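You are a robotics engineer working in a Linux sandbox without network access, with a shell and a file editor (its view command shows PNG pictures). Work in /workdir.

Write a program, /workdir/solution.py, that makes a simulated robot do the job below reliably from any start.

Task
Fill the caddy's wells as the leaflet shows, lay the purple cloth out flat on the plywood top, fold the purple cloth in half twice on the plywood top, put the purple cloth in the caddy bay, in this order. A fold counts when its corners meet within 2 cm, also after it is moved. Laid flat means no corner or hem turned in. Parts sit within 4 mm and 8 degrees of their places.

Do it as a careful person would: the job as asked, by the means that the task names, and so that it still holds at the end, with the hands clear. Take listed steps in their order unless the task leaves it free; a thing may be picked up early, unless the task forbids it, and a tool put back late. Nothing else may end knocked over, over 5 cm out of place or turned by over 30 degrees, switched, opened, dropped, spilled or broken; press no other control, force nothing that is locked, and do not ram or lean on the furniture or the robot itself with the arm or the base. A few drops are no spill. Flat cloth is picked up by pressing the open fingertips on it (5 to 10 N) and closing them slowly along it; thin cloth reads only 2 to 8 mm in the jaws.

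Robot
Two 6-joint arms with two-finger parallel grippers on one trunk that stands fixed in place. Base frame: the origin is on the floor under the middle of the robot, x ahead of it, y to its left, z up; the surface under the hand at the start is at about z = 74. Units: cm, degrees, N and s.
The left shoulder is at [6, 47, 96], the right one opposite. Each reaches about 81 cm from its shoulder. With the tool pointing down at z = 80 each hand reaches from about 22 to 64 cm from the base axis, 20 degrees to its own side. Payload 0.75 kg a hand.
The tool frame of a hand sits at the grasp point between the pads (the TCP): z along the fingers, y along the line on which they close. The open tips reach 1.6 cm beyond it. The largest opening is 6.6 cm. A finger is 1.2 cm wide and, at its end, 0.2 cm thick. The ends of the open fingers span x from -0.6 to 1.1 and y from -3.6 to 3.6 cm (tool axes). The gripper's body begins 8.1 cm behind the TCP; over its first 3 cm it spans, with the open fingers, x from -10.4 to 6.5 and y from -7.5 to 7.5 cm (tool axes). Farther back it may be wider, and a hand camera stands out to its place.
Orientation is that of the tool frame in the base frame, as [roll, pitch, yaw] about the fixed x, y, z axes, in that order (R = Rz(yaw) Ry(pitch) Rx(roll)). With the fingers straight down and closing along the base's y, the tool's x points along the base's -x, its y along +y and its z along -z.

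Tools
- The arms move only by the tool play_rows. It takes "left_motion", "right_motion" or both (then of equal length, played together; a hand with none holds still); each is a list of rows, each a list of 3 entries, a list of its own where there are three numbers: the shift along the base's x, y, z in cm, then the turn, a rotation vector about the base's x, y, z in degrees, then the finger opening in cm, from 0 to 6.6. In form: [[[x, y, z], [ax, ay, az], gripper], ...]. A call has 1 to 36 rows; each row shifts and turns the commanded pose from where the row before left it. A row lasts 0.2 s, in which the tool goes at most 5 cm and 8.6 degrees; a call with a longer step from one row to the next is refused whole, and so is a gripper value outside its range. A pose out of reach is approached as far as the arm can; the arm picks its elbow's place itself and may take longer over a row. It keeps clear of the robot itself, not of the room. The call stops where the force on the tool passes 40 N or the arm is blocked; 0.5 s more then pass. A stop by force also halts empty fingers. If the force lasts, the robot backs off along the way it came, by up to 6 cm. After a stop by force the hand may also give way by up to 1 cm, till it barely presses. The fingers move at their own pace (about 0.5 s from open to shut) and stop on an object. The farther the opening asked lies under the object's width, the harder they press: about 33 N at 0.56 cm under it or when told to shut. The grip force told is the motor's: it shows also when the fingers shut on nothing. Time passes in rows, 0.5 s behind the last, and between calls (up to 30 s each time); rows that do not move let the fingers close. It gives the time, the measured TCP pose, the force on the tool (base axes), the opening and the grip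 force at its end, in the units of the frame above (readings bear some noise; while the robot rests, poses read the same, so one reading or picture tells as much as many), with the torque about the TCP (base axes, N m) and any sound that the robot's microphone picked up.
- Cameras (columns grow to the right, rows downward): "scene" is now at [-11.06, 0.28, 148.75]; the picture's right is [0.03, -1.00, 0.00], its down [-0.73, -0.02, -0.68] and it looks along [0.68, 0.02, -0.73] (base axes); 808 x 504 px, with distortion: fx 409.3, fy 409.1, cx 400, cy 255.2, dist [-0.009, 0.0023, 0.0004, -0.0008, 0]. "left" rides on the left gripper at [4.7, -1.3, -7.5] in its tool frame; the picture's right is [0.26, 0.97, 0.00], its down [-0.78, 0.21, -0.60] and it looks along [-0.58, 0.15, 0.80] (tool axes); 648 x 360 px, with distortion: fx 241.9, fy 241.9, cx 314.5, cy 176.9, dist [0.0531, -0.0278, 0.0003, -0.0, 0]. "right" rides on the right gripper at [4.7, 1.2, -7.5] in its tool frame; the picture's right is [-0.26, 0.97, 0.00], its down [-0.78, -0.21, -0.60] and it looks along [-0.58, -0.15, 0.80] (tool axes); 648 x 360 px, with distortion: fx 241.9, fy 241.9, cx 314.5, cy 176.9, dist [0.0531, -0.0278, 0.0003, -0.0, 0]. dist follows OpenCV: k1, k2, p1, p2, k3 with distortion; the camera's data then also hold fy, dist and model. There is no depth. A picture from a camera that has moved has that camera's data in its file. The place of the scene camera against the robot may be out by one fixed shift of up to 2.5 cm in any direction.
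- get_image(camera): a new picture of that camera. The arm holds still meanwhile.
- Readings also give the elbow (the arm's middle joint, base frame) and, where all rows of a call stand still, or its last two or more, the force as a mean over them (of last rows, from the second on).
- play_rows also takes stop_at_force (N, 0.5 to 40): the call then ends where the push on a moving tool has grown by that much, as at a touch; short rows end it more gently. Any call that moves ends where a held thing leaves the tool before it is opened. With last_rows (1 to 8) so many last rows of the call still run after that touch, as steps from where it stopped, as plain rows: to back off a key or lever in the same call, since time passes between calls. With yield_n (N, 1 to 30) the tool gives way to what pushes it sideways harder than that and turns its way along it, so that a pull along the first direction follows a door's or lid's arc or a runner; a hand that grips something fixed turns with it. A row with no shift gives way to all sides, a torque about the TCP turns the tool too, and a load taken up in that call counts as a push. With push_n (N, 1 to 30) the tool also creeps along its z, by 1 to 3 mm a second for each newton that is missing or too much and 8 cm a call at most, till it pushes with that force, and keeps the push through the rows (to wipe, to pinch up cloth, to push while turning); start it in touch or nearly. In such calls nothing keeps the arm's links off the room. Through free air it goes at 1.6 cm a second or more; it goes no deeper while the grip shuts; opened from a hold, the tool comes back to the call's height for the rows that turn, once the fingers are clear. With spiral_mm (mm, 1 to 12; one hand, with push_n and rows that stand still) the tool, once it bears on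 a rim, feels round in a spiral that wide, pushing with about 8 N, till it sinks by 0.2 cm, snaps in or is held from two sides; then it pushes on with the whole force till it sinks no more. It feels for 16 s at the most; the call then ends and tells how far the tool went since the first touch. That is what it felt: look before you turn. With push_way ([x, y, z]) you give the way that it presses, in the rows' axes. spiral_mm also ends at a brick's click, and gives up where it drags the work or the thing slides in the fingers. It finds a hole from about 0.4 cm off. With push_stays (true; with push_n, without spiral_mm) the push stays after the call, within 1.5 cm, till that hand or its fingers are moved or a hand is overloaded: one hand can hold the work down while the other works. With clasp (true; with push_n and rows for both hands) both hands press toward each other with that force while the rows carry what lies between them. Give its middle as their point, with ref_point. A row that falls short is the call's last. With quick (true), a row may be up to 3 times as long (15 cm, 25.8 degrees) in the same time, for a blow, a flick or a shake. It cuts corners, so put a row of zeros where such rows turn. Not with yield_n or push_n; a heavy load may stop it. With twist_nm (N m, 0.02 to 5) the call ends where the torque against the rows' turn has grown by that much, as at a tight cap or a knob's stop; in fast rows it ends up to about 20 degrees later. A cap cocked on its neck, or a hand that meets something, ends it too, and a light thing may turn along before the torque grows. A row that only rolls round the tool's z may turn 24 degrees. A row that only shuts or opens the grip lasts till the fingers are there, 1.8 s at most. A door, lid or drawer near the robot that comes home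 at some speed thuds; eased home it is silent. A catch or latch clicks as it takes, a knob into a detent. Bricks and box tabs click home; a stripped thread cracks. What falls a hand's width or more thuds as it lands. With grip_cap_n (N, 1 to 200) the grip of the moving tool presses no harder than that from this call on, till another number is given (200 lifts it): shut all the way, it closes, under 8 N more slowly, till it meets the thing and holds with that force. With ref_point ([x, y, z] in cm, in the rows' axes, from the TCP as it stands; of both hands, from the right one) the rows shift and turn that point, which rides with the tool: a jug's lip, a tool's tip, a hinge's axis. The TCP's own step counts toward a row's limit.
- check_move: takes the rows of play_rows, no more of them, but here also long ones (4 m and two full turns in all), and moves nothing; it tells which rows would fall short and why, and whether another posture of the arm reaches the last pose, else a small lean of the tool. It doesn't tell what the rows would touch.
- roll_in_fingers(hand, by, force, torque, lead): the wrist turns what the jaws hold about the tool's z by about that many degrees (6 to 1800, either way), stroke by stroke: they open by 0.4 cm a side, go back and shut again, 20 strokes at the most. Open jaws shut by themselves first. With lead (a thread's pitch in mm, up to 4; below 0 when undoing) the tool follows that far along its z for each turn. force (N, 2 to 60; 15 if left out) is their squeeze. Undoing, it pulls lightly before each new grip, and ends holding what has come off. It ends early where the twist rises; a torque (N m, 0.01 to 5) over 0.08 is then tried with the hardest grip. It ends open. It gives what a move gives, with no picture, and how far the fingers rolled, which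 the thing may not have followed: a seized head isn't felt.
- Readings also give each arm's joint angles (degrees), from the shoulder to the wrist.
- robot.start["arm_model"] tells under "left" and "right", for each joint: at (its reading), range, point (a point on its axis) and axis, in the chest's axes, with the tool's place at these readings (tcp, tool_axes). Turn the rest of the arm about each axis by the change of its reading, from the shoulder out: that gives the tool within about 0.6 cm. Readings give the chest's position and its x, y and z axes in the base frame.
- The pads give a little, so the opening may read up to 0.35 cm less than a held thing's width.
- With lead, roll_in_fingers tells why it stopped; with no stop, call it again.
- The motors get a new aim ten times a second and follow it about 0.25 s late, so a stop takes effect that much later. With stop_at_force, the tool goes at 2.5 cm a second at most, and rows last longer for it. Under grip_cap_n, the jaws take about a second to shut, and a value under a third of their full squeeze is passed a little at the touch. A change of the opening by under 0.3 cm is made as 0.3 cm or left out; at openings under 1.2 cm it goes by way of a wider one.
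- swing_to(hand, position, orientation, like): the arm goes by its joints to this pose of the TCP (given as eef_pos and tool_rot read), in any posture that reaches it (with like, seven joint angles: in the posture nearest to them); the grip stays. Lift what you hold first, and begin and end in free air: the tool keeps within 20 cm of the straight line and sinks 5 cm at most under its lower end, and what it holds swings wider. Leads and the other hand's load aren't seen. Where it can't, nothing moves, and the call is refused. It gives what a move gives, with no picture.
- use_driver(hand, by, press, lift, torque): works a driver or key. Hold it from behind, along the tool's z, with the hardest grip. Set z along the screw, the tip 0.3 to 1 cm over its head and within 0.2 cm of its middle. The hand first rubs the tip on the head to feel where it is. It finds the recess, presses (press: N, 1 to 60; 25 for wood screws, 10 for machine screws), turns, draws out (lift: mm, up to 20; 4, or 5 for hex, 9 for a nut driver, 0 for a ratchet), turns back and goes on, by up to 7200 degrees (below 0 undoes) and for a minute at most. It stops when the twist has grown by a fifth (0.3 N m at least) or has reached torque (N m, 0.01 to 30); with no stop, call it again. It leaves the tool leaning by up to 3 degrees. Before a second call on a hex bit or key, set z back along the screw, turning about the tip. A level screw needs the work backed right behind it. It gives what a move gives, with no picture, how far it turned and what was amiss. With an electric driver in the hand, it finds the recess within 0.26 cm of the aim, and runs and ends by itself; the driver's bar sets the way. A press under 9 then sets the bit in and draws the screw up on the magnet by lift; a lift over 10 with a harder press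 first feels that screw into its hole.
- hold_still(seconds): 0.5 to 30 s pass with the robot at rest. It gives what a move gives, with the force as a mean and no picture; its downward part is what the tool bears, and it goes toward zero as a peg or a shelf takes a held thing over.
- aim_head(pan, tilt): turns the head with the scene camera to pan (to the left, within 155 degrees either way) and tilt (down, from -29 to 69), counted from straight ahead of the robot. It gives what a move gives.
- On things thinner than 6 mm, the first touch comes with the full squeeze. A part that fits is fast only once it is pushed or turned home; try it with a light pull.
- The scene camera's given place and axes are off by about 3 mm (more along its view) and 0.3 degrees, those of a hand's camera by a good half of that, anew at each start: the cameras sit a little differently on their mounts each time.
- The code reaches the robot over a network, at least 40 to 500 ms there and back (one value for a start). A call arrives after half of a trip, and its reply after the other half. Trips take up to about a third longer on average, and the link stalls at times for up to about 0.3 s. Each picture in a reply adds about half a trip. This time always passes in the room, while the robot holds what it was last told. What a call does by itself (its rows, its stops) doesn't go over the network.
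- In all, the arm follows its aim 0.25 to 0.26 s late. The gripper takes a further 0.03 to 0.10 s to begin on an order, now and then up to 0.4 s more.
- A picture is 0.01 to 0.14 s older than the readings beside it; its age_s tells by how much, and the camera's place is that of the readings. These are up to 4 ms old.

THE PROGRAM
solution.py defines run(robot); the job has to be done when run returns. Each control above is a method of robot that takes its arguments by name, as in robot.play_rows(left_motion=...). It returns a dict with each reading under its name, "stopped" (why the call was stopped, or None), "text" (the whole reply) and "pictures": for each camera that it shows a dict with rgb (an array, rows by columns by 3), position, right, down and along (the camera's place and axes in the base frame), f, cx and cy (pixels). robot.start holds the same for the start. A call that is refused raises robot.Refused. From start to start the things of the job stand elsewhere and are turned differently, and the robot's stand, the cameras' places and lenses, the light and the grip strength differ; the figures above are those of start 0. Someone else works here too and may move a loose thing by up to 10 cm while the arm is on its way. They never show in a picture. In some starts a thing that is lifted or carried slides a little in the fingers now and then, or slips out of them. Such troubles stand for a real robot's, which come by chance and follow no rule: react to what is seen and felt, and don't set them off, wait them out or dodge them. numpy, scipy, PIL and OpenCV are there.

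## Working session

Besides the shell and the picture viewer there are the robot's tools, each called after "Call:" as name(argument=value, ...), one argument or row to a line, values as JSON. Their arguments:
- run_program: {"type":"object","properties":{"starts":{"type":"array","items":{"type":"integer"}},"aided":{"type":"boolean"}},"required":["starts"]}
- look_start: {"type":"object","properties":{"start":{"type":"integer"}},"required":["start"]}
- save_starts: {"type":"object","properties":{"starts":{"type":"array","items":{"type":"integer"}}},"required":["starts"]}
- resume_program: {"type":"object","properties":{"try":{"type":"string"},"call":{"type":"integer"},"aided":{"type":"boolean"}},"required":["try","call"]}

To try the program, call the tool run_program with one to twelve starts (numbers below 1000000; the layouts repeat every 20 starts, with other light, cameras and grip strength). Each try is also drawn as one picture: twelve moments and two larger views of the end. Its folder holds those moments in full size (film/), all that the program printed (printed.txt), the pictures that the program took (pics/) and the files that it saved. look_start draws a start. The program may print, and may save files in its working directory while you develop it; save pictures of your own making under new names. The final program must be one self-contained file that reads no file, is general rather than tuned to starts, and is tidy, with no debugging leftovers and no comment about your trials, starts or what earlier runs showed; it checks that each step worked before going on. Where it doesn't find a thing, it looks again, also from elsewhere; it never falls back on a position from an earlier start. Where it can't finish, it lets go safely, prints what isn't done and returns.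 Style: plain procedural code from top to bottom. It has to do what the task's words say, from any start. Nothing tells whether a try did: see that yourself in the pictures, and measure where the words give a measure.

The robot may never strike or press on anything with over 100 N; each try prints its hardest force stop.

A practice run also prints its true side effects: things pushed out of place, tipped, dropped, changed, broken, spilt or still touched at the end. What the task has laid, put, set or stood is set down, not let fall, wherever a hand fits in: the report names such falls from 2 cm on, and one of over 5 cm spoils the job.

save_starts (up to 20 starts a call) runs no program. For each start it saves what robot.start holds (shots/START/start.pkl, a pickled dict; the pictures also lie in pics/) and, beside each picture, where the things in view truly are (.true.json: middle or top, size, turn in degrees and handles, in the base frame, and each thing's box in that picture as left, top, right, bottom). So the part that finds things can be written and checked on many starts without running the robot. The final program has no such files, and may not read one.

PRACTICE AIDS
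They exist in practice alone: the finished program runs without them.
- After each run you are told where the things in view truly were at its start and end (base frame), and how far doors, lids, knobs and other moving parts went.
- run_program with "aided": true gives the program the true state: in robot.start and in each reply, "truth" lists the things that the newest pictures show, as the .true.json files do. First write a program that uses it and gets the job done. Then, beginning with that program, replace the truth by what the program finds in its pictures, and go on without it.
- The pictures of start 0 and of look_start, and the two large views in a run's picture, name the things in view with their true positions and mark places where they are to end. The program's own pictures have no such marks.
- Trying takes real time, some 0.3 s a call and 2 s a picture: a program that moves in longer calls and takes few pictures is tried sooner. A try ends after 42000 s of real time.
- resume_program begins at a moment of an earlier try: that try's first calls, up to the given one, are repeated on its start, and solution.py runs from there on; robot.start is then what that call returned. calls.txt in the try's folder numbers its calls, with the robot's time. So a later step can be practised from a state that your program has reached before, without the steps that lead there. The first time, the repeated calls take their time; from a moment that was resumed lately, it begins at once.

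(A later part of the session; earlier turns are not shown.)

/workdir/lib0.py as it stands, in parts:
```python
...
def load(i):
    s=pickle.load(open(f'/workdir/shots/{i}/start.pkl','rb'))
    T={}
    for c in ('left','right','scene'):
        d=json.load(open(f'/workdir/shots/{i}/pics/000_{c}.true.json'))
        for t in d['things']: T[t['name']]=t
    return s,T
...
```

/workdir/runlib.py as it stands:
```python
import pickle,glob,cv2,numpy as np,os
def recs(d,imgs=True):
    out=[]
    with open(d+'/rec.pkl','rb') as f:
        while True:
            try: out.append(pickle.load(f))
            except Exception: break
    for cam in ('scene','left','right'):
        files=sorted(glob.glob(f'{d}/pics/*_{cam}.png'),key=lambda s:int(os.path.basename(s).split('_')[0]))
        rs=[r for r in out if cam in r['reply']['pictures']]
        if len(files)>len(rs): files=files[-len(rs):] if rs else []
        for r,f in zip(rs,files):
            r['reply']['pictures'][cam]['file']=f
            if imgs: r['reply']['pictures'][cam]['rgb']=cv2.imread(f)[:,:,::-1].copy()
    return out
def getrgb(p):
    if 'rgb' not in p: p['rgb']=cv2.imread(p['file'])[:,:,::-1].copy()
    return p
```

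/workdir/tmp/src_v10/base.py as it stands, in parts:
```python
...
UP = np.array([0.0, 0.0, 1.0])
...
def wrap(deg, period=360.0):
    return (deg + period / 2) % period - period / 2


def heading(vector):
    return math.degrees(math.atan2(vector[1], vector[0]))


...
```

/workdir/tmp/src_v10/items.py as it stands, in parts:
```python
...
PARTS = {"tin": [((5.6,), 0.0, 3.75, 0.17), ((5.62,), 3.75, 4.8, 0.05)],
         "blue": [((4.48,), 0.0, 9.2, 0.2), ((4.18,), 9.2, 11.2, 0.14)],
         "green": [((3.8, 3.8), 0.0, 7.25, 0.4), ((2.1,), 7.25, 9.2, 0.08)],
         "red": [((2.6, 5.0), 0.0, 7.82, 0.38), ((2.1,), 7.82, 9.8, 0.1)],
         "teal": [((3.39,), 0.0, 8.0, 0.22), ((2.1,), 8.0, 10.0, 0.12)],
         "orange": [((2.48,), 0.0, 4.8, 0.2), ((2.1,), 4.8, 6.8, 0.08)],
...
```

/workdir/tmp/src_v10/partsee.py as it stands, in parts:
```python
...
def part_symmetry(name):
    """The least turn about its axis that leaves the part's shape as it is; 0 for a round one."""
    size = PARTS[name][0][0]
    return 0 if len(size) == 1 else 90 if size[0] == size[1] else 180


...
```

```bash
cd /workdir && cat dev0.py | head -40; cat > t71.py <<'EOF'
from dev0 import *
import glob
D=[r for f in sorted(glob.glob('tmp/ml_*.pkl')) for r in pickle.load(open(f,'rb'))]
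pickle.dump([r for r in D if (r.get('name') or r['load'][0]) in('red','green','white')],open('tmp/boxes.pkl','wb'))
def yerr(name,rot,t): return wrap(heading(rot[:,0])-t['yaw']-90,part_symmetry(name))
for k,r in enumerate(D):
    if r['kind']=='take' and r['name'] in('red','green','white') and r['res']:
        L=[x for x in D if x['kind']=='load' and x['run']==r['run'] and x['take']==r['take']]
        F=[x for x in D if x['kind']=='refine' and x['run']==r['run'] and x['take']==r['take'] and x['name']==r['name'] and x['res']]
        x=L[0];n=r['name']
        print(r['run'][:3],r['run'][9:].ljust(2),n.ljust(5),str(tuple(round(g,1) for g in r['plan']['grasp'])).ljust(15),'bay' if r['plan']['spot'] is not None else '   ','refine',[round(yerr(n,f['res'][1],f['truth'])) for f in F],'open %.2f'%(r['opening']-r['plan']['width']),'prior %.0f'%yerr(n,x['tool'][1]@x['load'][2],x['truth']),'est',[round(yerr(n,x['tool'][1]@x['res'][2],x['truth'])) for x in L])
EOF
python3 t71.py
```

```text
import time,types,sys,lib0,pickle
from runlib import *
for _f in open('/workdir/src/ORDER').read().split(): exec(compile(open(f'/workdir/src/{_f}.py').read(),_f+'.py','exec'))
np.set_printoptions(precision=2,suppress=True,linewidth=200)
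def note(*a): pass
def grid(ims,cols,f='tmp/a.png'):
    H=max(i.shape[0] for i in ims);W=max(i.shape[1] for i in ims)
    ims=[np.pad(i,((0,H-i.shape[0]),(0,W-i.shape[1]),(0,0))) for i in ims]
    while len(ims)%cols: ims.append(ims[0]*0)
    cv2.imwrite(f,np.vstack([np.hstack(ims[k:k+cols]) for k in range(0,len(ims),cols)])[:,:,::-1])
def cloth_tile(cam,t,label,size=260,half=24,shift=0):
    o=outline_of(cam,74.3)
    if o is None: return np.zeros((size,size,3),np.uint8)
    c=(o.max(0)+o.min(0))/2;cell=2*half/size
    im=top_view(cam,cam['rgb'],(c[0]-half,c[0]+half-cell/2),(c[1]-half,c[1]+half-cell/2),74.3,cell)[0][::-1,::-1].copy()
    im=np.clip(im*(150/max(np.percentile(im.mean(2),80),1)),0,255).astype(np.uint8)
    px=lambda p:tuple(int(round(v)) for v in (size-1-(p[1]-c[1]+half)/cell,size-1-(p[0]-c[0]+half)/cell))
    for p in o[::4]: cv2.circle(im,px(p),0,(255,255,255),-1)
    for k in tips_of(o):
        cv2.line(im,px(k['xy']),px(k['xy']+direction(k['inward'])*2),(255,0,0),1);cv2.putText(im,'%d'%k['angle'],px(k['xy']-direction(k['inward'])*2+[-.5,1.5]),0,.33,(0,0,0),1)
    if t:
        for j,p in enumerate(np.array(t['own_corners'])+shift): cv2.circle(im,px(p),3,(0,255,0),1)
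    cv2.putText(im,'%s %.2f/%s'%(label,area_of(o)/784,t['lies_open'] if t else ''),(3,12),0,.42,(255,255,0),1)
    return im
def cloth_of(r):
    t=[t for t in r['reply'].get('truth',[]) if t['name']=='purple cloth'];return t[0] if t else None
def square_tile(cam,t,label,size=260,half=26):
    o=outline_of(cam,74.3)
    im=cloth_tile(cam,t,label,size,half)
    if o is None: return im
    c=(o.max(0)+o.min(0))/2;cell=2*half/size
    px=lambda p:tuple(int(round(v)) for v in (size-1-(p[1]-c[1]+half)/cell,size-1-(p[0]-c[0]+half)/cell))
    m,yaw,sc=fit_square(o)
    cv2.polylines(im,[np.array([px(p) for p in box_corners(m,yaw,(28,28))])],True,(0,255,255),1)
    G=gaps_of(o,m,yaw)
    cv2.putText(im,'%.0f %s'%(sc,[round(g['depth'],1) for g in G[:4]]),(3,size-5),0,.42,(0,0,0),1)
    return im
024 22 green (4.4, 32, 90)       refine [-1, 1, 0] open -0.15 prior -0 est [0, 0]Traceback (most recent call last):
  File "/workdir/t71.py", line 10, in <module>
    x=L[0];n=r['name']
      ~^^^
IndexError: list index out of range
```

```bash
cd /workdir && sed -i "s/        x=L\[0\];n=r\['name'\]/        if not L: continue\n        x=L[0];n=r['name']/" t71.py && python3 t71.py
```

```text
024 22 green (4.4, 32, 90)       refine [-1, 1, 0] open -0.15 prior -0 est [0, 0]
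024 22 red   (9.2, 53, 255)      refine [-85, -87] open -0.11 prior -85 est [-85, -85]
024 22 white (4.8, 8, 0)         refine [0, 0, -1] open -0.09 prior -0 est [0, 0, 0, 0, 0, 0, 0, 0]
024 23 green (4.4, 0, 0)         refine [-1, -1] open -0.15 prior -1 est [-1, 0, 0]
024 23 red   (5.0, 16, 270)      refine [2, 2] open -0.06 prior -0 est [0, 0, 0]
024 23 white (4.0, 0, 0)         refine [1, 1] open -0.10 prior 0 est [0, 0]
024 26 green (4.4, 8, 0)         refine [-1, 0, 1] open -0.18 prior -0 est [0, 1]
024 26 red   (5.0, 8, 180)       refine [1, 0] open -0.07 prior -0 est [0, 0, 0]
024 26 white (4.0, 0, 180)       refine [0, 0] open -0.11 prior 0 est [0, 0]
024 30 green (6.2, 24, 270)      refine [0, 1, 1] open -0.24 prior 1 est [1, 1]
024 30 red   (5.0, 32, 0)        refine [0, 0, 0, 0] open -0.07 prior -0 est [0, 0]
024 30 white (4.0, 0, 0)         refine [0, 0, 0] open -0.12 prior -0 est [0, 1, 0]
024 32 green (4.4, 8, 0)         refine [0, 0] open -0.21 prior 0 est [1, 1]
024 32 red   (5.0, 16, 0)        refine [0, 0, 0] open -0.09 prior -0 est [0, -1, 0]
024 32 white (4.0, 0, 180)       refine [-1, -1] open -0.13 prior -0 est [0, 0, 0]
024 33 green (4.4, 16, 0)        refine [-3, 0] open -0.19 prior -0 est [0, 0, 0]
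024 33 red   (5.0, 16, 0)        refine [-1, 0] open -0.06 prior 0 est [0, 0]
024 33 white (4.0, 0, 0)         refine [0, 0] open -0.10 prior 0 est [0, 0, 0]
024 34 green (4.4, 39, 270)      refine [1, -1] open -0.21 prior -1 est [-1, -1, 0, 0, 0]
024 34 red   (5.0, 46, 180)      refine [1, -22, -1, 0] open -0.07 prior -1 est [-1, -1, 0]
024 34 white (4.0, 8, 180)       refine [1, 1] open -0.12 prior 0 est [0, 0]
024 35 green (4.4, 0, 270)       refine [0, 0] open -0.18 prior 0 est [0, 0]
024 35 red   (5.0, 8, 0)         refine [0, 0] open -0.07 prior 1 est [1, 1, 0]
024 35 white (4.0, 0, 180)       refine [1, 1] open -0.12 prior -0 est [0, 0]
024 36 green (4.4, 16, 270)      refine [0, 0] open -0.20 prior -0 est [0, 1, 0, 1]
024 36 red   (6.8, 32, 270)      refine [-3, -5] open -0.03 prior -3 est [-3, -2, -2]
024 36 white (4.0, 0, 0)         refine [1, 0] open -0.11 prior 0 est [0, 0]
024 38 green (4.4, 8, 0)         refine [2, 0] open -0.20 prior -0 est [0, 0, 0]
024 38 red   (5.0, 16, 0)        refine [1, 0] open -0.08 prior 0 est [0, 0, 0, 0, 0]
024 38 white (4.0, 0, 180)       refine [0, 0] open -0.12 prior 0 est [0, 0]
024 4  green (4.4, 32, 90)       refine [-2, -1, -1, -1] open -0.18 prior -1 est [-1, -1, 0]
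024 4  red   (9.2, 0, 30)    bay refine [0, -1, 0] open -0.11 prior 3 est [1, 0]
024 4  red   (6.8, 53, 0)        refine [7, 0, 0] open -0.07 prior -1 est [-1, -1]
024 4  white (4.8, 8, 0)         refine [0, -1] open -0.11 prior -0 est [0, 0, 0, 0]
024 7  green (4.4, 16, 90)       refine [1, -1] open -0.20 prior -1 est [-1, -1, 0]
024 7  red   (5.0, 24, 180)      refine [0, 0] open -0.07 prior 0 est [0, 0]
024 7  white (4.8, 24, 0)        refine [2, 3, -1] open -0.12 prior -1 est [-1, 0, 0, 0]
035 61 green (4.4, 53, 270)      refine [0, 9, -12, -31] open -0.05 prior -7 est [-7, -7, -7, -6, -6, -4, -4, 0, -1]
035 61 green (4.4, 53, 270)      refine [0, 8, 0, 7] open -0.05 prior 6 est [6, 6, 4, 4, 3, 3, 3, 2, 3]
035 61 green (4.4, 53, 270)      refine [1, 8, 0, 1] open -0.20 prior 1 est [1, 1]
035 61 red   (9.2, 0, 15)    bay refine [0, 0] open -0.10 prior -1 est [-1, 0]
035 61 red   (5.0, 46, 0)        refine [-2, -1] open -0.08 prior -1 est [-1, 0]
035 61 white (4.8, 16, 270)      refine [0, 0, 0] open -0.12 prior -1 est [-1, 0]
035 62 green (4.4, 32, 90)       refine [0, 0, 0] open -0.20 prior -0 est [0, 0, 0]
035 62 red   (9.2, 39, 255)      refine [1, 1] open -0.11 prior -1 est [-5, -4, -4, -3, -3, -2, -3, -3, -3]
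035 62 red   (9.2, 39, 255)      refine [1, 0] open -0.11 prior 19 est [17, 15, 17, 18, 18, 18, 18, 18, 18]
035 62 red   (9.2, 39, 255)      refine [1, 1, 1] open -0.11 prior 0 est [-5, -5, -5, -4, -4, -3, -3, -3, -3]
035 62 red   (9.2, 39, 255)      refine [-6, 1] open -0.11 prior -1 est [-5, -5, -5, -5, -5, -4, -4, -4, -4]
035 62 red   (9.2, 39, 255)      refine [1, 1] open -0.11 prior 23 est [29, 27, 27, 27, 24, 23, 25, 23, 25, 25]
035 62 white (4.8, 8, 0)         refine [1, 1] open -0.13 prior 1 est [1, 0]
035 64 green (4.4, 32, 90)       refine [-4, 1, -1] open -0.15 prior -0 est [0, 0]
035 64 red   (9.2, 0, 30)    bay refine [1, 0] open -0.10 prior 0 est [0, 1]
035 64 red   (6.8, 53, 0)        refine [-31, -2, -6, -8] open 0.05 prior -7 est [-7, -7, -7, -7, -6, -6, -5, -6, -6, -5, -5]
035 64 red   (6.8, 53, 0)        refine [2, -1] open -0.07 prior 0 est [0, 0]
035 64 white (4.8, 8, 0)         refine [1, 1] open -0.11 prior 0 est [0, 0, 1]
035 66 green (4.4, 8, 0)         refine [0, 0, 1] open -0.20 prior 1 est [1, 1, 1]
035 66 red   (5.0, 8, 180)       refine [1, 1] open -0.07 prior 1 est [1, 0]
035 66 white (4.0, 0, 180)       refine [0, 0] open -0.11 prior 0 est [0, 0, 0]
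035 67 green (8.6, 0, 300)   bay refine [0, 0, 0] open -0.12 prior 1 est [0, 1]
035 67 green (4.4, 8, 270)       refine [1, -1] open -0.17 prior -1 est [-1, -1]
035 67 red   (5.0, 24, 180)      refine [-1, 0, -1] open -0.07 prior -0 est [0, 0, 0]
035 67 white (4.8, 32, 0)        refine [2, 1] open -0.11 prior -0 est [0, 1, 0, 0, 1]
035 72 green (4.4, 8, 0)         refine [0, 0] open -0.20 prior -0 est [0, 0, 1, 0]
035 72 red   (5.0, 16, 0)        refine [0, 0, 0] open -0.07 prior 0 est [0, 0, 0, 0]
035 72 white (4.0, 0, 180)       refine [-1, 0] open -0.11 prior -0 est [0, 0, 0]
```

```bash
cd /workdir && cat > t72.py <<'EOF'
from dev0 import *
D=pickle.load(open('tmp/boxes.pkl','rb'))
def yerr(name,rot,t): return wrap(heading(rot[:,0])-t['yaw']-90,part_symmetry(name))
rows=[]
for r in D:
    if r['kind']=='refine' and r['res'] and r['truth'] and r['truth']['tilt']<10:
        n=r['name'];top=r['res'][0]+UP*PARTS[n][0][2];v=r['cam']['pos']-top
        rows.append((np.degrees(np.arctan2(v[2],np.linalg.norm(v[:2]))),np.linalg.norm(v),yerr(n,r['res'][1],r['truth']),n,r['run'],r['rec']))
rows.sort()
for lo in range(-20,80,8):
    print(lo,' '.join('%s%d:%.0f'%(r[3][0],r[1],r[2]) for r in rows if lo<=r[0]<lo+8))
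print()
for lo in (-90,10,25,35,45):
    e=np.abs([r[2] for r in rows if r[0]>=lo]);print(lo,len(e),np.median(e),np.percentile(e,90),e.max())
EOF
python3 t72.py; grep -n "def viewing_pose" -A10 src/motion.py; cat src/motion.py | sed -n 1,255p
```

```text
-20 
-12 
-4 
4 g12:-12 g12:0 g12:0 g12:8 g12:1 g13:7 g13:-31 g13:8 g13:9 r11:-0 r11:-47 r11:-0 r12:-27 r12:-1
12 r12:-8 r12:-0 r11:-1 r11:-39 r33:-1 w35:1 g28:-3
20 r29:2 g23:1 g23:-0 r22:-2 g23:-0 r29:-2 r30:1 r19:2 r19:7 r19:-6 r20:-31 r20:-20 r20:-22 r19:-2 r20:16 r20:1 r20:1 g12:-1 r19:-2 r20:0 r20:-1 r19:-1
28 g26:-1 g26:-0 g27:-0 r12:-0 g26:0 r27:-3 g12:-0 r12:-0 r24:1 g12:-0 r12:-0 r24:-0 g12:-1 g12:-1 r25:4 g17:-0 w11:1 g12:-1 r13:1 g19:1 r12:0 r12:1 w28:-1 r13:1 r12:1 r12:1 r12:-5
36 w22:0 r22:1 r16:1 r16:1 r16:1 r21:-0 r16:1 r12:-1 r16:-6 r16:1 r16:1 r12:-0 r18:-0 g18:1 g18:0 w20:0 g17:-0 g18:1 g18:-2 r16:-3 g18:-4 g17:-1 w24:-0 w20:0 w11:3 g18:-1 w19:2 w11:-1 w19:-0 g18:-1
44 w20:-0 r16:-1 r16:-0 g13:1 g17:0 r16:0 w11:-0 w18:2 w21:-1 w21:-1 g16:1 r13:-0 g16:0 r13:-0 g13:-0 g13:-1 r13:-0 g13:-0 r13:0 r13:2
52 g17:1 r16:-0 r15:-0 r16:-1 r15:-0 r15:0 r15:1 r15:2 g16:-3 g16:-0 w19:1 w11:-1 w11:-0 w11:1 w11:1 w17:-0 w11:-1 w11:1 g13:1 g13:0
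60 r13:1 g12:0 g13:0 r13:0 g13:1 g13:-1 r13:0 g16:0 r15:1 g16:0 r15:1 g15:1 g15:-0 w18:1 g16:0 g16:2 g15:0 g15:-1 r15:0 w11:0 w11:0 w11:-1 w11:1 w11:-0 w17:-0 w17:1 w17:1 w11:0 w17:-0 w17:1 w11:-0 w11:-0 w11:-0
68 r12:-0 g12:0 w11:1 g12:-1 r12:-0 r12:0 g13:-0 r15:-0 g15:-0 w17:-0 g15:-1 r15:-0 r15:-1 g15:0 w17:0 w16:-1 w17:-0 r15:1 w17:-0 w17:1 g15:-0 w17:-0 w17:-1 w16:1 w17:-0
76 w17:1

-90 199 0.6342841594627373 3.4448163404999024 46.754317624655314
10 190 0.6119213532936243 2.293924297315185 46.754317624655314
25 160 0.5197682750341244 1.436940027567017 5.716707334693183
35 132 0.5073062815583853 1.420477538049439 5.716707334693183
45 98 0.4420316374307731 1.168389711866972 2.5155687831907585
280:def viewing_pose(job, hand, target, distance, rot):
281-    """The tool pose at which the hand's camera sees target clear of the fingers."""
282-    eye = job[hand]["mount"][0]
283-    return np.asarray(target, float) - rot @ (unit([-0.3, -0.08 * eye[1], 0.95]) * distance + eye), rot


# ------------------------------------------------------------------ moving

HANDS = ("left", "right")
PARK = {"left": np.array([28.0, 58.0, 106.0]), "right": np.array([28.0, -62.0, 106.0])}
FULL_OPEN, LONGEST_REACH = 6.6, 59.6
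TIP = np.array([0.65, 0.0, 1.55])


def take_readings(job, reply):
    for hand in HANDS:
        pos, rot = reading(reply, hand)
        job[hand].update(read=(pos, rot), q=inverse(hand, pos, rot), opening=reply[hand + "_opening"],
                         force=np.array(reply[hand + "_contact_force"], float))
    job["time"] = reply["t"]


def new_job(robot):
    job = {"robot": robot, "table": 74.0, "light": {}, "loose": {}, "seated": set(), "leaflet": None}
    for hand in HANDS:
        pos, rot = reading(robot.start, hand)
        cam = camera_of(robot.start["pictures"][hand])
        job[hand] = {"grip": FULL_OPEN, "errors": np.zeros(len(ERROR_SPREAD)), "sightings": [],
                     "mount": (rot.T @ (cam["pos"] - pos), cam["axes"] @ rot)}
    take_readings(job, robot.start)
    for hand in HANDS:
        forget_command(job, hand)
    return job


def tool_pose(job, hand):
    return true_pose(hand, job[hand]["errors"], job[hand]["q"])


def aimed_pose(job, hand):
    return true_pose(hand, job[hand]["errors"], inverse(hand, *job[hand]["aim"]))


def joints_at(job, hand, pos, rot):
    return joints_for(hand, job[hand]["errors"], np.asarray(pos, float), rot)


def joint_lead(q, slack):
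    """How far beyond q the joints must be told to go, against their load and their friction; slack is the way each last turned."""
    dip, roll, bend = np.radians([q[1] + q[2] - 90, q[3], q[4]])
    on_elbow = 1.2 * np.cos(dip) + 0.23 * (np.cos(dip) * np.cos(bend) - np.sin(dip) * np.sin(bend) * np.cos(roll))
    on_shoulder = 0.68 * math.sin(math.radians(q[1] + ELBOW_OFFSET)) + on_elbow / 3
    return slack * [0.12, 0.12 + 0.72 * abs(on_shoulder), 0.32, 0.1, 0.15, 0.15] - [0, 1.3 * on_shoulder, 0.39 * on_elbow, 0, 0, 0]


def forget_command(job, hand):
    """Take the arm to be told to stay where it is, as it is after a stop."""
    arm, slack = job[hand], np.array([0.0, 1, 1, 0, 0, 0])
    arm.update(aim=arm["read"], slack=slack, lead=joint_lead(arm["q"], slack))


def led_rows(arm, hand, rows, moving):
    """The rows to send so that the arm follows the given ones, each with the arm's state after it.

    A move gets one more row in front, which takes up the joints' friction."""
    aims = [arm["aim"]]
    for shift, turn, _ in rows:
        aims.append((aims[-1][0] + shift, rot_vec(turn) @ aims[-1][1]))
    joints = np.array([inverse(hand, *aim) for aim in aims])
    steps = [(k + 1, joints[k + 1] - joints[k], row[2]) for k, row in enumerate(rows)]
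    slack, lead = arm["slack"], arm["lead"]
    command = forward(hand, joints[0] + lead)
    sent = []
    for k, turning, grip in [(0, *steps[0][1:])] * moving + steps:
        slack = np.clip(slack + turning / 0.05, -1, 1)
        lacking = (joint_lead(joints[k], slack) - lead) * moving
        for share in (1.0, 0.6, 0.3, 0.0):
            pos, rot = forward(hand, joints[k] + lead + share * lacking)
            shift, turn = pos - command[0], vec_rot(rot @ command[1].T)
            excess = max(np.linalg.norm(shift) / 4.97, np.linalg.norm(turn) / 8.55, 1.0)
            if excess == 1.0:
                break
        lead, command = lead + share * lacking, (pos, rot)
        sent.append(([(shift / excess).round(4).tolist(), (turn / excess).round(4).tolist(), float(grip)],
                     {"aim": aims[k], "slack": slack, "lead": lead, "grip": grip}))
    return sent


def play_together(job, motions, **options):
    """Play rows on one or both hands and keep track of where they are aimed. Gives why it stopped early, or None."""
    moving = any(np.any(shift) or np.any(turn) for rows in motions.values() for shift, turn, _ in rows)
    sent = {hand: led_rows(job[hand], hand, rows, moving) for hand, rows in motions.items()}
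    for first in range(0, len(next(iter(sent.values()))), 36):
        chunks = {hand: steps[first:first + 36] for hand, steps in sent.items()}
        reply = job["robot"].play_rows(**options, **{hand + "_motion": [row for row, _ in steps] for hand, steps in chunks.items()})
        take_readings(job, reply)
        job["text"] = reply["text"]  # DEV
        stopped = reply["stopped"] or ("out of reach" if "out of reach" in reply["text"] else None)
        for hand, steps in chunks.items():
            arm = job[hand]
            arm.update(steps[-1][1])
            if "push_n" in options:
                arm["aim"] = (at_height(arm["aim"][0], arm["read"][0][2]), arm["aim"][1])
            if stopped or np.linalg.norm(arm["aim"][0] - arm["read"][0]) > 6.0:
                if not stopped: note("ASTRAY", hand, arm["aim"][0], arm["read"][0])  # DEV
                forget_command(job, hand)
        if stopped:
            note("STOPPED", list(motions), stopped[:90], [(tool_pose(job, h)[0].round(1), job[h]["force"]) for h in motions])
            return stopped
    return None


def play(job, hand, rows, **options):
    return play_together(job, {hand: rows}, **options)


def still_rows(grip, count):
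    return [(np.zeros(3), np.zeros(3), grip)] * count


def leg_poses(hand, start_q, goal_q, count):
    """Poses along a straight line of the TCP, the tool turning as the joints would, kept within the arm's reach."""
    start, goal = forward(hand, start_q)[0], forward(hand, goal_q)[0]
    poses = []
    for share in np.arange(1, count + 1) / count:
        rot = forward(hand, start_q + (goal_q - start_q) * share)[1]
        pos = start + (goal - start) * share
        wrist = pos - rot[:, 2] * HAND_LENGTH - SHOULDER[hand]
        poses.append((pos - unit(wrist) * max(0.0, np.linalg.norm(wrist) - LONGEST_REACH), rot))
    return poses


def leg_rows(hand, aim, goal_q, count, grip):
    poses = [aim] + leg_poses(hand, inverse(hand, *aim), goal_q, count)
    return [(b[0] - a[0], vec_rot(b[1] @ a[1].T), grip) for a, b in zip(poses, poses[1:])], poses[-1]


def move_together(job, paths, grips=None, step=4.0, turn=7.5, rest=0, **options):
    """Take one or both tools through lists of true poses, leg by leg, with at most step cm and turn degrees a row."""
    grips = {hand: job[hand]["grip"] for hand in paths} | (grips or {})
    aims = {hand: job[hand]["aim"] for hand in paths}
    motions = {hand: [] for hand in paths}
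    for goals in zip(*paths.values()):
        joints = {hand: joints_at(job, hand, *goal) for hand, goal in zip(paths, goals)}
        count = 1
        while True:
            legs = {hand: leg_rows(hand, aims[hand], joints[hand], count, grips[hand]) for hand in paths}
            excess = max(max(np.linalg.norm(shift) / step, np.linalg.norm(swing) / turn)
                         for rows, _ in legs.values() for shift, swing, _ in rows)
            if excess <= 1.0 or count > 200:
                break
            count = max(count + 1, int(count * excess))
        for hand, (rows, aim) in legs.items():
            motions[hand] += rows
            aims[hand] = aim
    return play_together(job, {hand: rows + still_rows(grips[hand], rest) for hand, rows in motions.items()}, **options)


def move(job, hand, poses, grip=None, **options):
    return move_together(job, {hand: poses}, None if grip is None else {hand: grip}, **options)


def set_grip(job, hand, grip, rows=2, **options):
    return play(job, hand, still_rows(grip, rows), **options)


def resync(job, hands, gain=1.0):
    """Count further moves from where the resting hands have got to, which takes out their lag."""
    for hand in hands:
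        (pos, rot), (read_pos, read_rot) = job[hand]["aim"], job[hand]["read"]
        job[hand]["aim"] = (pos + gain * (read_pos - pos), rot_vec(gain * vec_rot(read_rot @ rot.T)) @ rot)


def arrive(job, poses, tolerance, tries=3, **options):
    """Bring the hands to these poses, correcting until they are within tolerance of them in the level."""
    for _ in range(tries):
        stopped = move_together(job, {hand: [pose] for hand, pose in poses.items()}, rest=2, **options)
        miss = max(np.linalg.norm((tool_pose(job, hand)[0] - pose[0])[:2]) for hand, pose in poses.items())
        note("arrive", [(tool_pose(job, hand)[0] - pose[0]).round(2).tolist() for hand, pose in poses.items()])
        resync(job, poses, 0.8)
        if miss < tolerance or stopped:
            break
    return miss


def raised(pose, height):
    return pose[0] + height * UP, pose[1]


def backed(pose, distance):
    return pose[0] - distance * pose[1][:, 2], pose[1]


def run_up(job, hand, pose, onward):
    """A pose short of this one, from which every joint arrives turning the way that it will go on."""
    q = joints_at(job, hand, *pose)
    way = joints_at(job, hand, *onward) - q
    return true_pose(hand, job[hand]["errors"], q - np.where(way > -0.05, 1, -1) * np.maximum(np.abs(way), 0.4))


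def withdraw(job, hand, poses, step=2.5):
    """Take the hand out into free air, and make sure that it has got there."""
    move(job, hand, poses, step=step, rest=2)
    short = np.linalg.norm(aimed_pose(job, hand)[0] - tool_pose(job, hand)[0])
    note("withdrawn", tool_pose(job, hand)[0] - aimed_pose(job, hand)[0])
    resync(job, [hand])
    if short > 0.6:
        move(job, hand, poses[-1:], rest=1)


def joint_path(job, hand, start, goal):
    """Poses from start to goal along which every joint turns evenly."""
    first, last = joints_at(job, hand, *start), joints_at(job, hand, *goal)
    probes = [forward(hand, first + (last - first) * share) for share in np.linspace(0, 1, 9)]
    count = max(max(np.linalg.norm(b[0] - a[0]) / 4.2, np.linalg.norm(vec_rot(b[1] @ a[1].T)) / 7.6)
                for a, b in zip(probes, probes[1:])) * 8
    shares = np.linspace(0, 1, int(count) + 2)[1:]
    return [true_pose(hand, job[hand]["errors"], first + (last - first) * share) for share in shares]


def path_clearance(job, poses, points, without=None):
    placed = np.array([pos + points @ rot.T for pos, rot in poses])
    return np.minimum(clearance(job, placed, without), ground_clearance(job, placed)).min(1)


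def path_margin(job, poses, points, without):
    """By how much a path keeps its distance from things: 2 cm, or less near its ends if they lie nearer."""
    poses = poses[:1] + [pose for a, b in zip(poses, poses[1:]) for pose in (((a[0] + b[0]) / 2, a[1]), b)]
    room = path_clearance(job, poses, points, without)
    places = np.array([pos for pos, _ in poses])
    wanted = [room[end] + 0.15 * np.linalg.norm(places - places[end], axis=1) for end in (0, -1)]
    return np.min(room + 0.15 - np.minimum(np.minimum(*wanted), 2.0))


def cross_to(job, hand, goal, grip=None, load=None, rest=0):
    """Take the hand to goal through free air, round or over what is in the way; load is a held part and its pose."""
    points = hand_points(job[hand]["opening"] if load else FULL_OPEN)
    if load:
        points = np.vstack([points] + [load[1] + piece_corners(piece) @ load[2].T for piece in PARTS[load[0]]])
    start = aimed_pose(job, hand)
    halfway = true_pose(hand, job[hand]["errors"], (joints_at(job, hand, *start) + joints_at(job, hand, *goal)) / 2)
    best = (-np.inf,)
    for back, up, ends in ((0, 0, 0), (0, 2, 0), (0, 3, 2), (5, 3, 0), (4, 8, 4), (10, 4, 0), (10, 10, 7), (16, 8, 3)):
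        middle = (np.maximum(halfway[0] + [-back, 0, up], [24, -np.inf, 0]), halfway[1])
        stops = [start] + [raised(start, ends)] * (ends > 0) + [middle] * (up > 0) + [raised(goal, ends)] * (ends > 0) + [goal]
        poses = [pose for a, b in zip(stops, stops[1:]) for pose in joint_path(job, hand, a, b)]
        margin = path_margin(job, [start] + poses, points, load and load[0]) - 0.01 * (back + up + ends)
        best = max(best, (margin, poses), key=lambda choice: choice[0])
        if margin > -0.05:
            break
    if up: note("cross", hand, back, up, best[0])  # DEV
    return move(job, hand, best[1], grip, step=4.8, turn=8.3, rest=rest)


def park(job, hand):
    pose = aimed_pose(job, hand)
    if pose[0][2] < job["table"] + 12:
        move(job, hand, [backed(pose, 3), raised(backed(pose, 6), job["table"] + 8 - pose[0][2])])
    cross_to(job, hand, (PARK[hand], tool_rot(0)))
```

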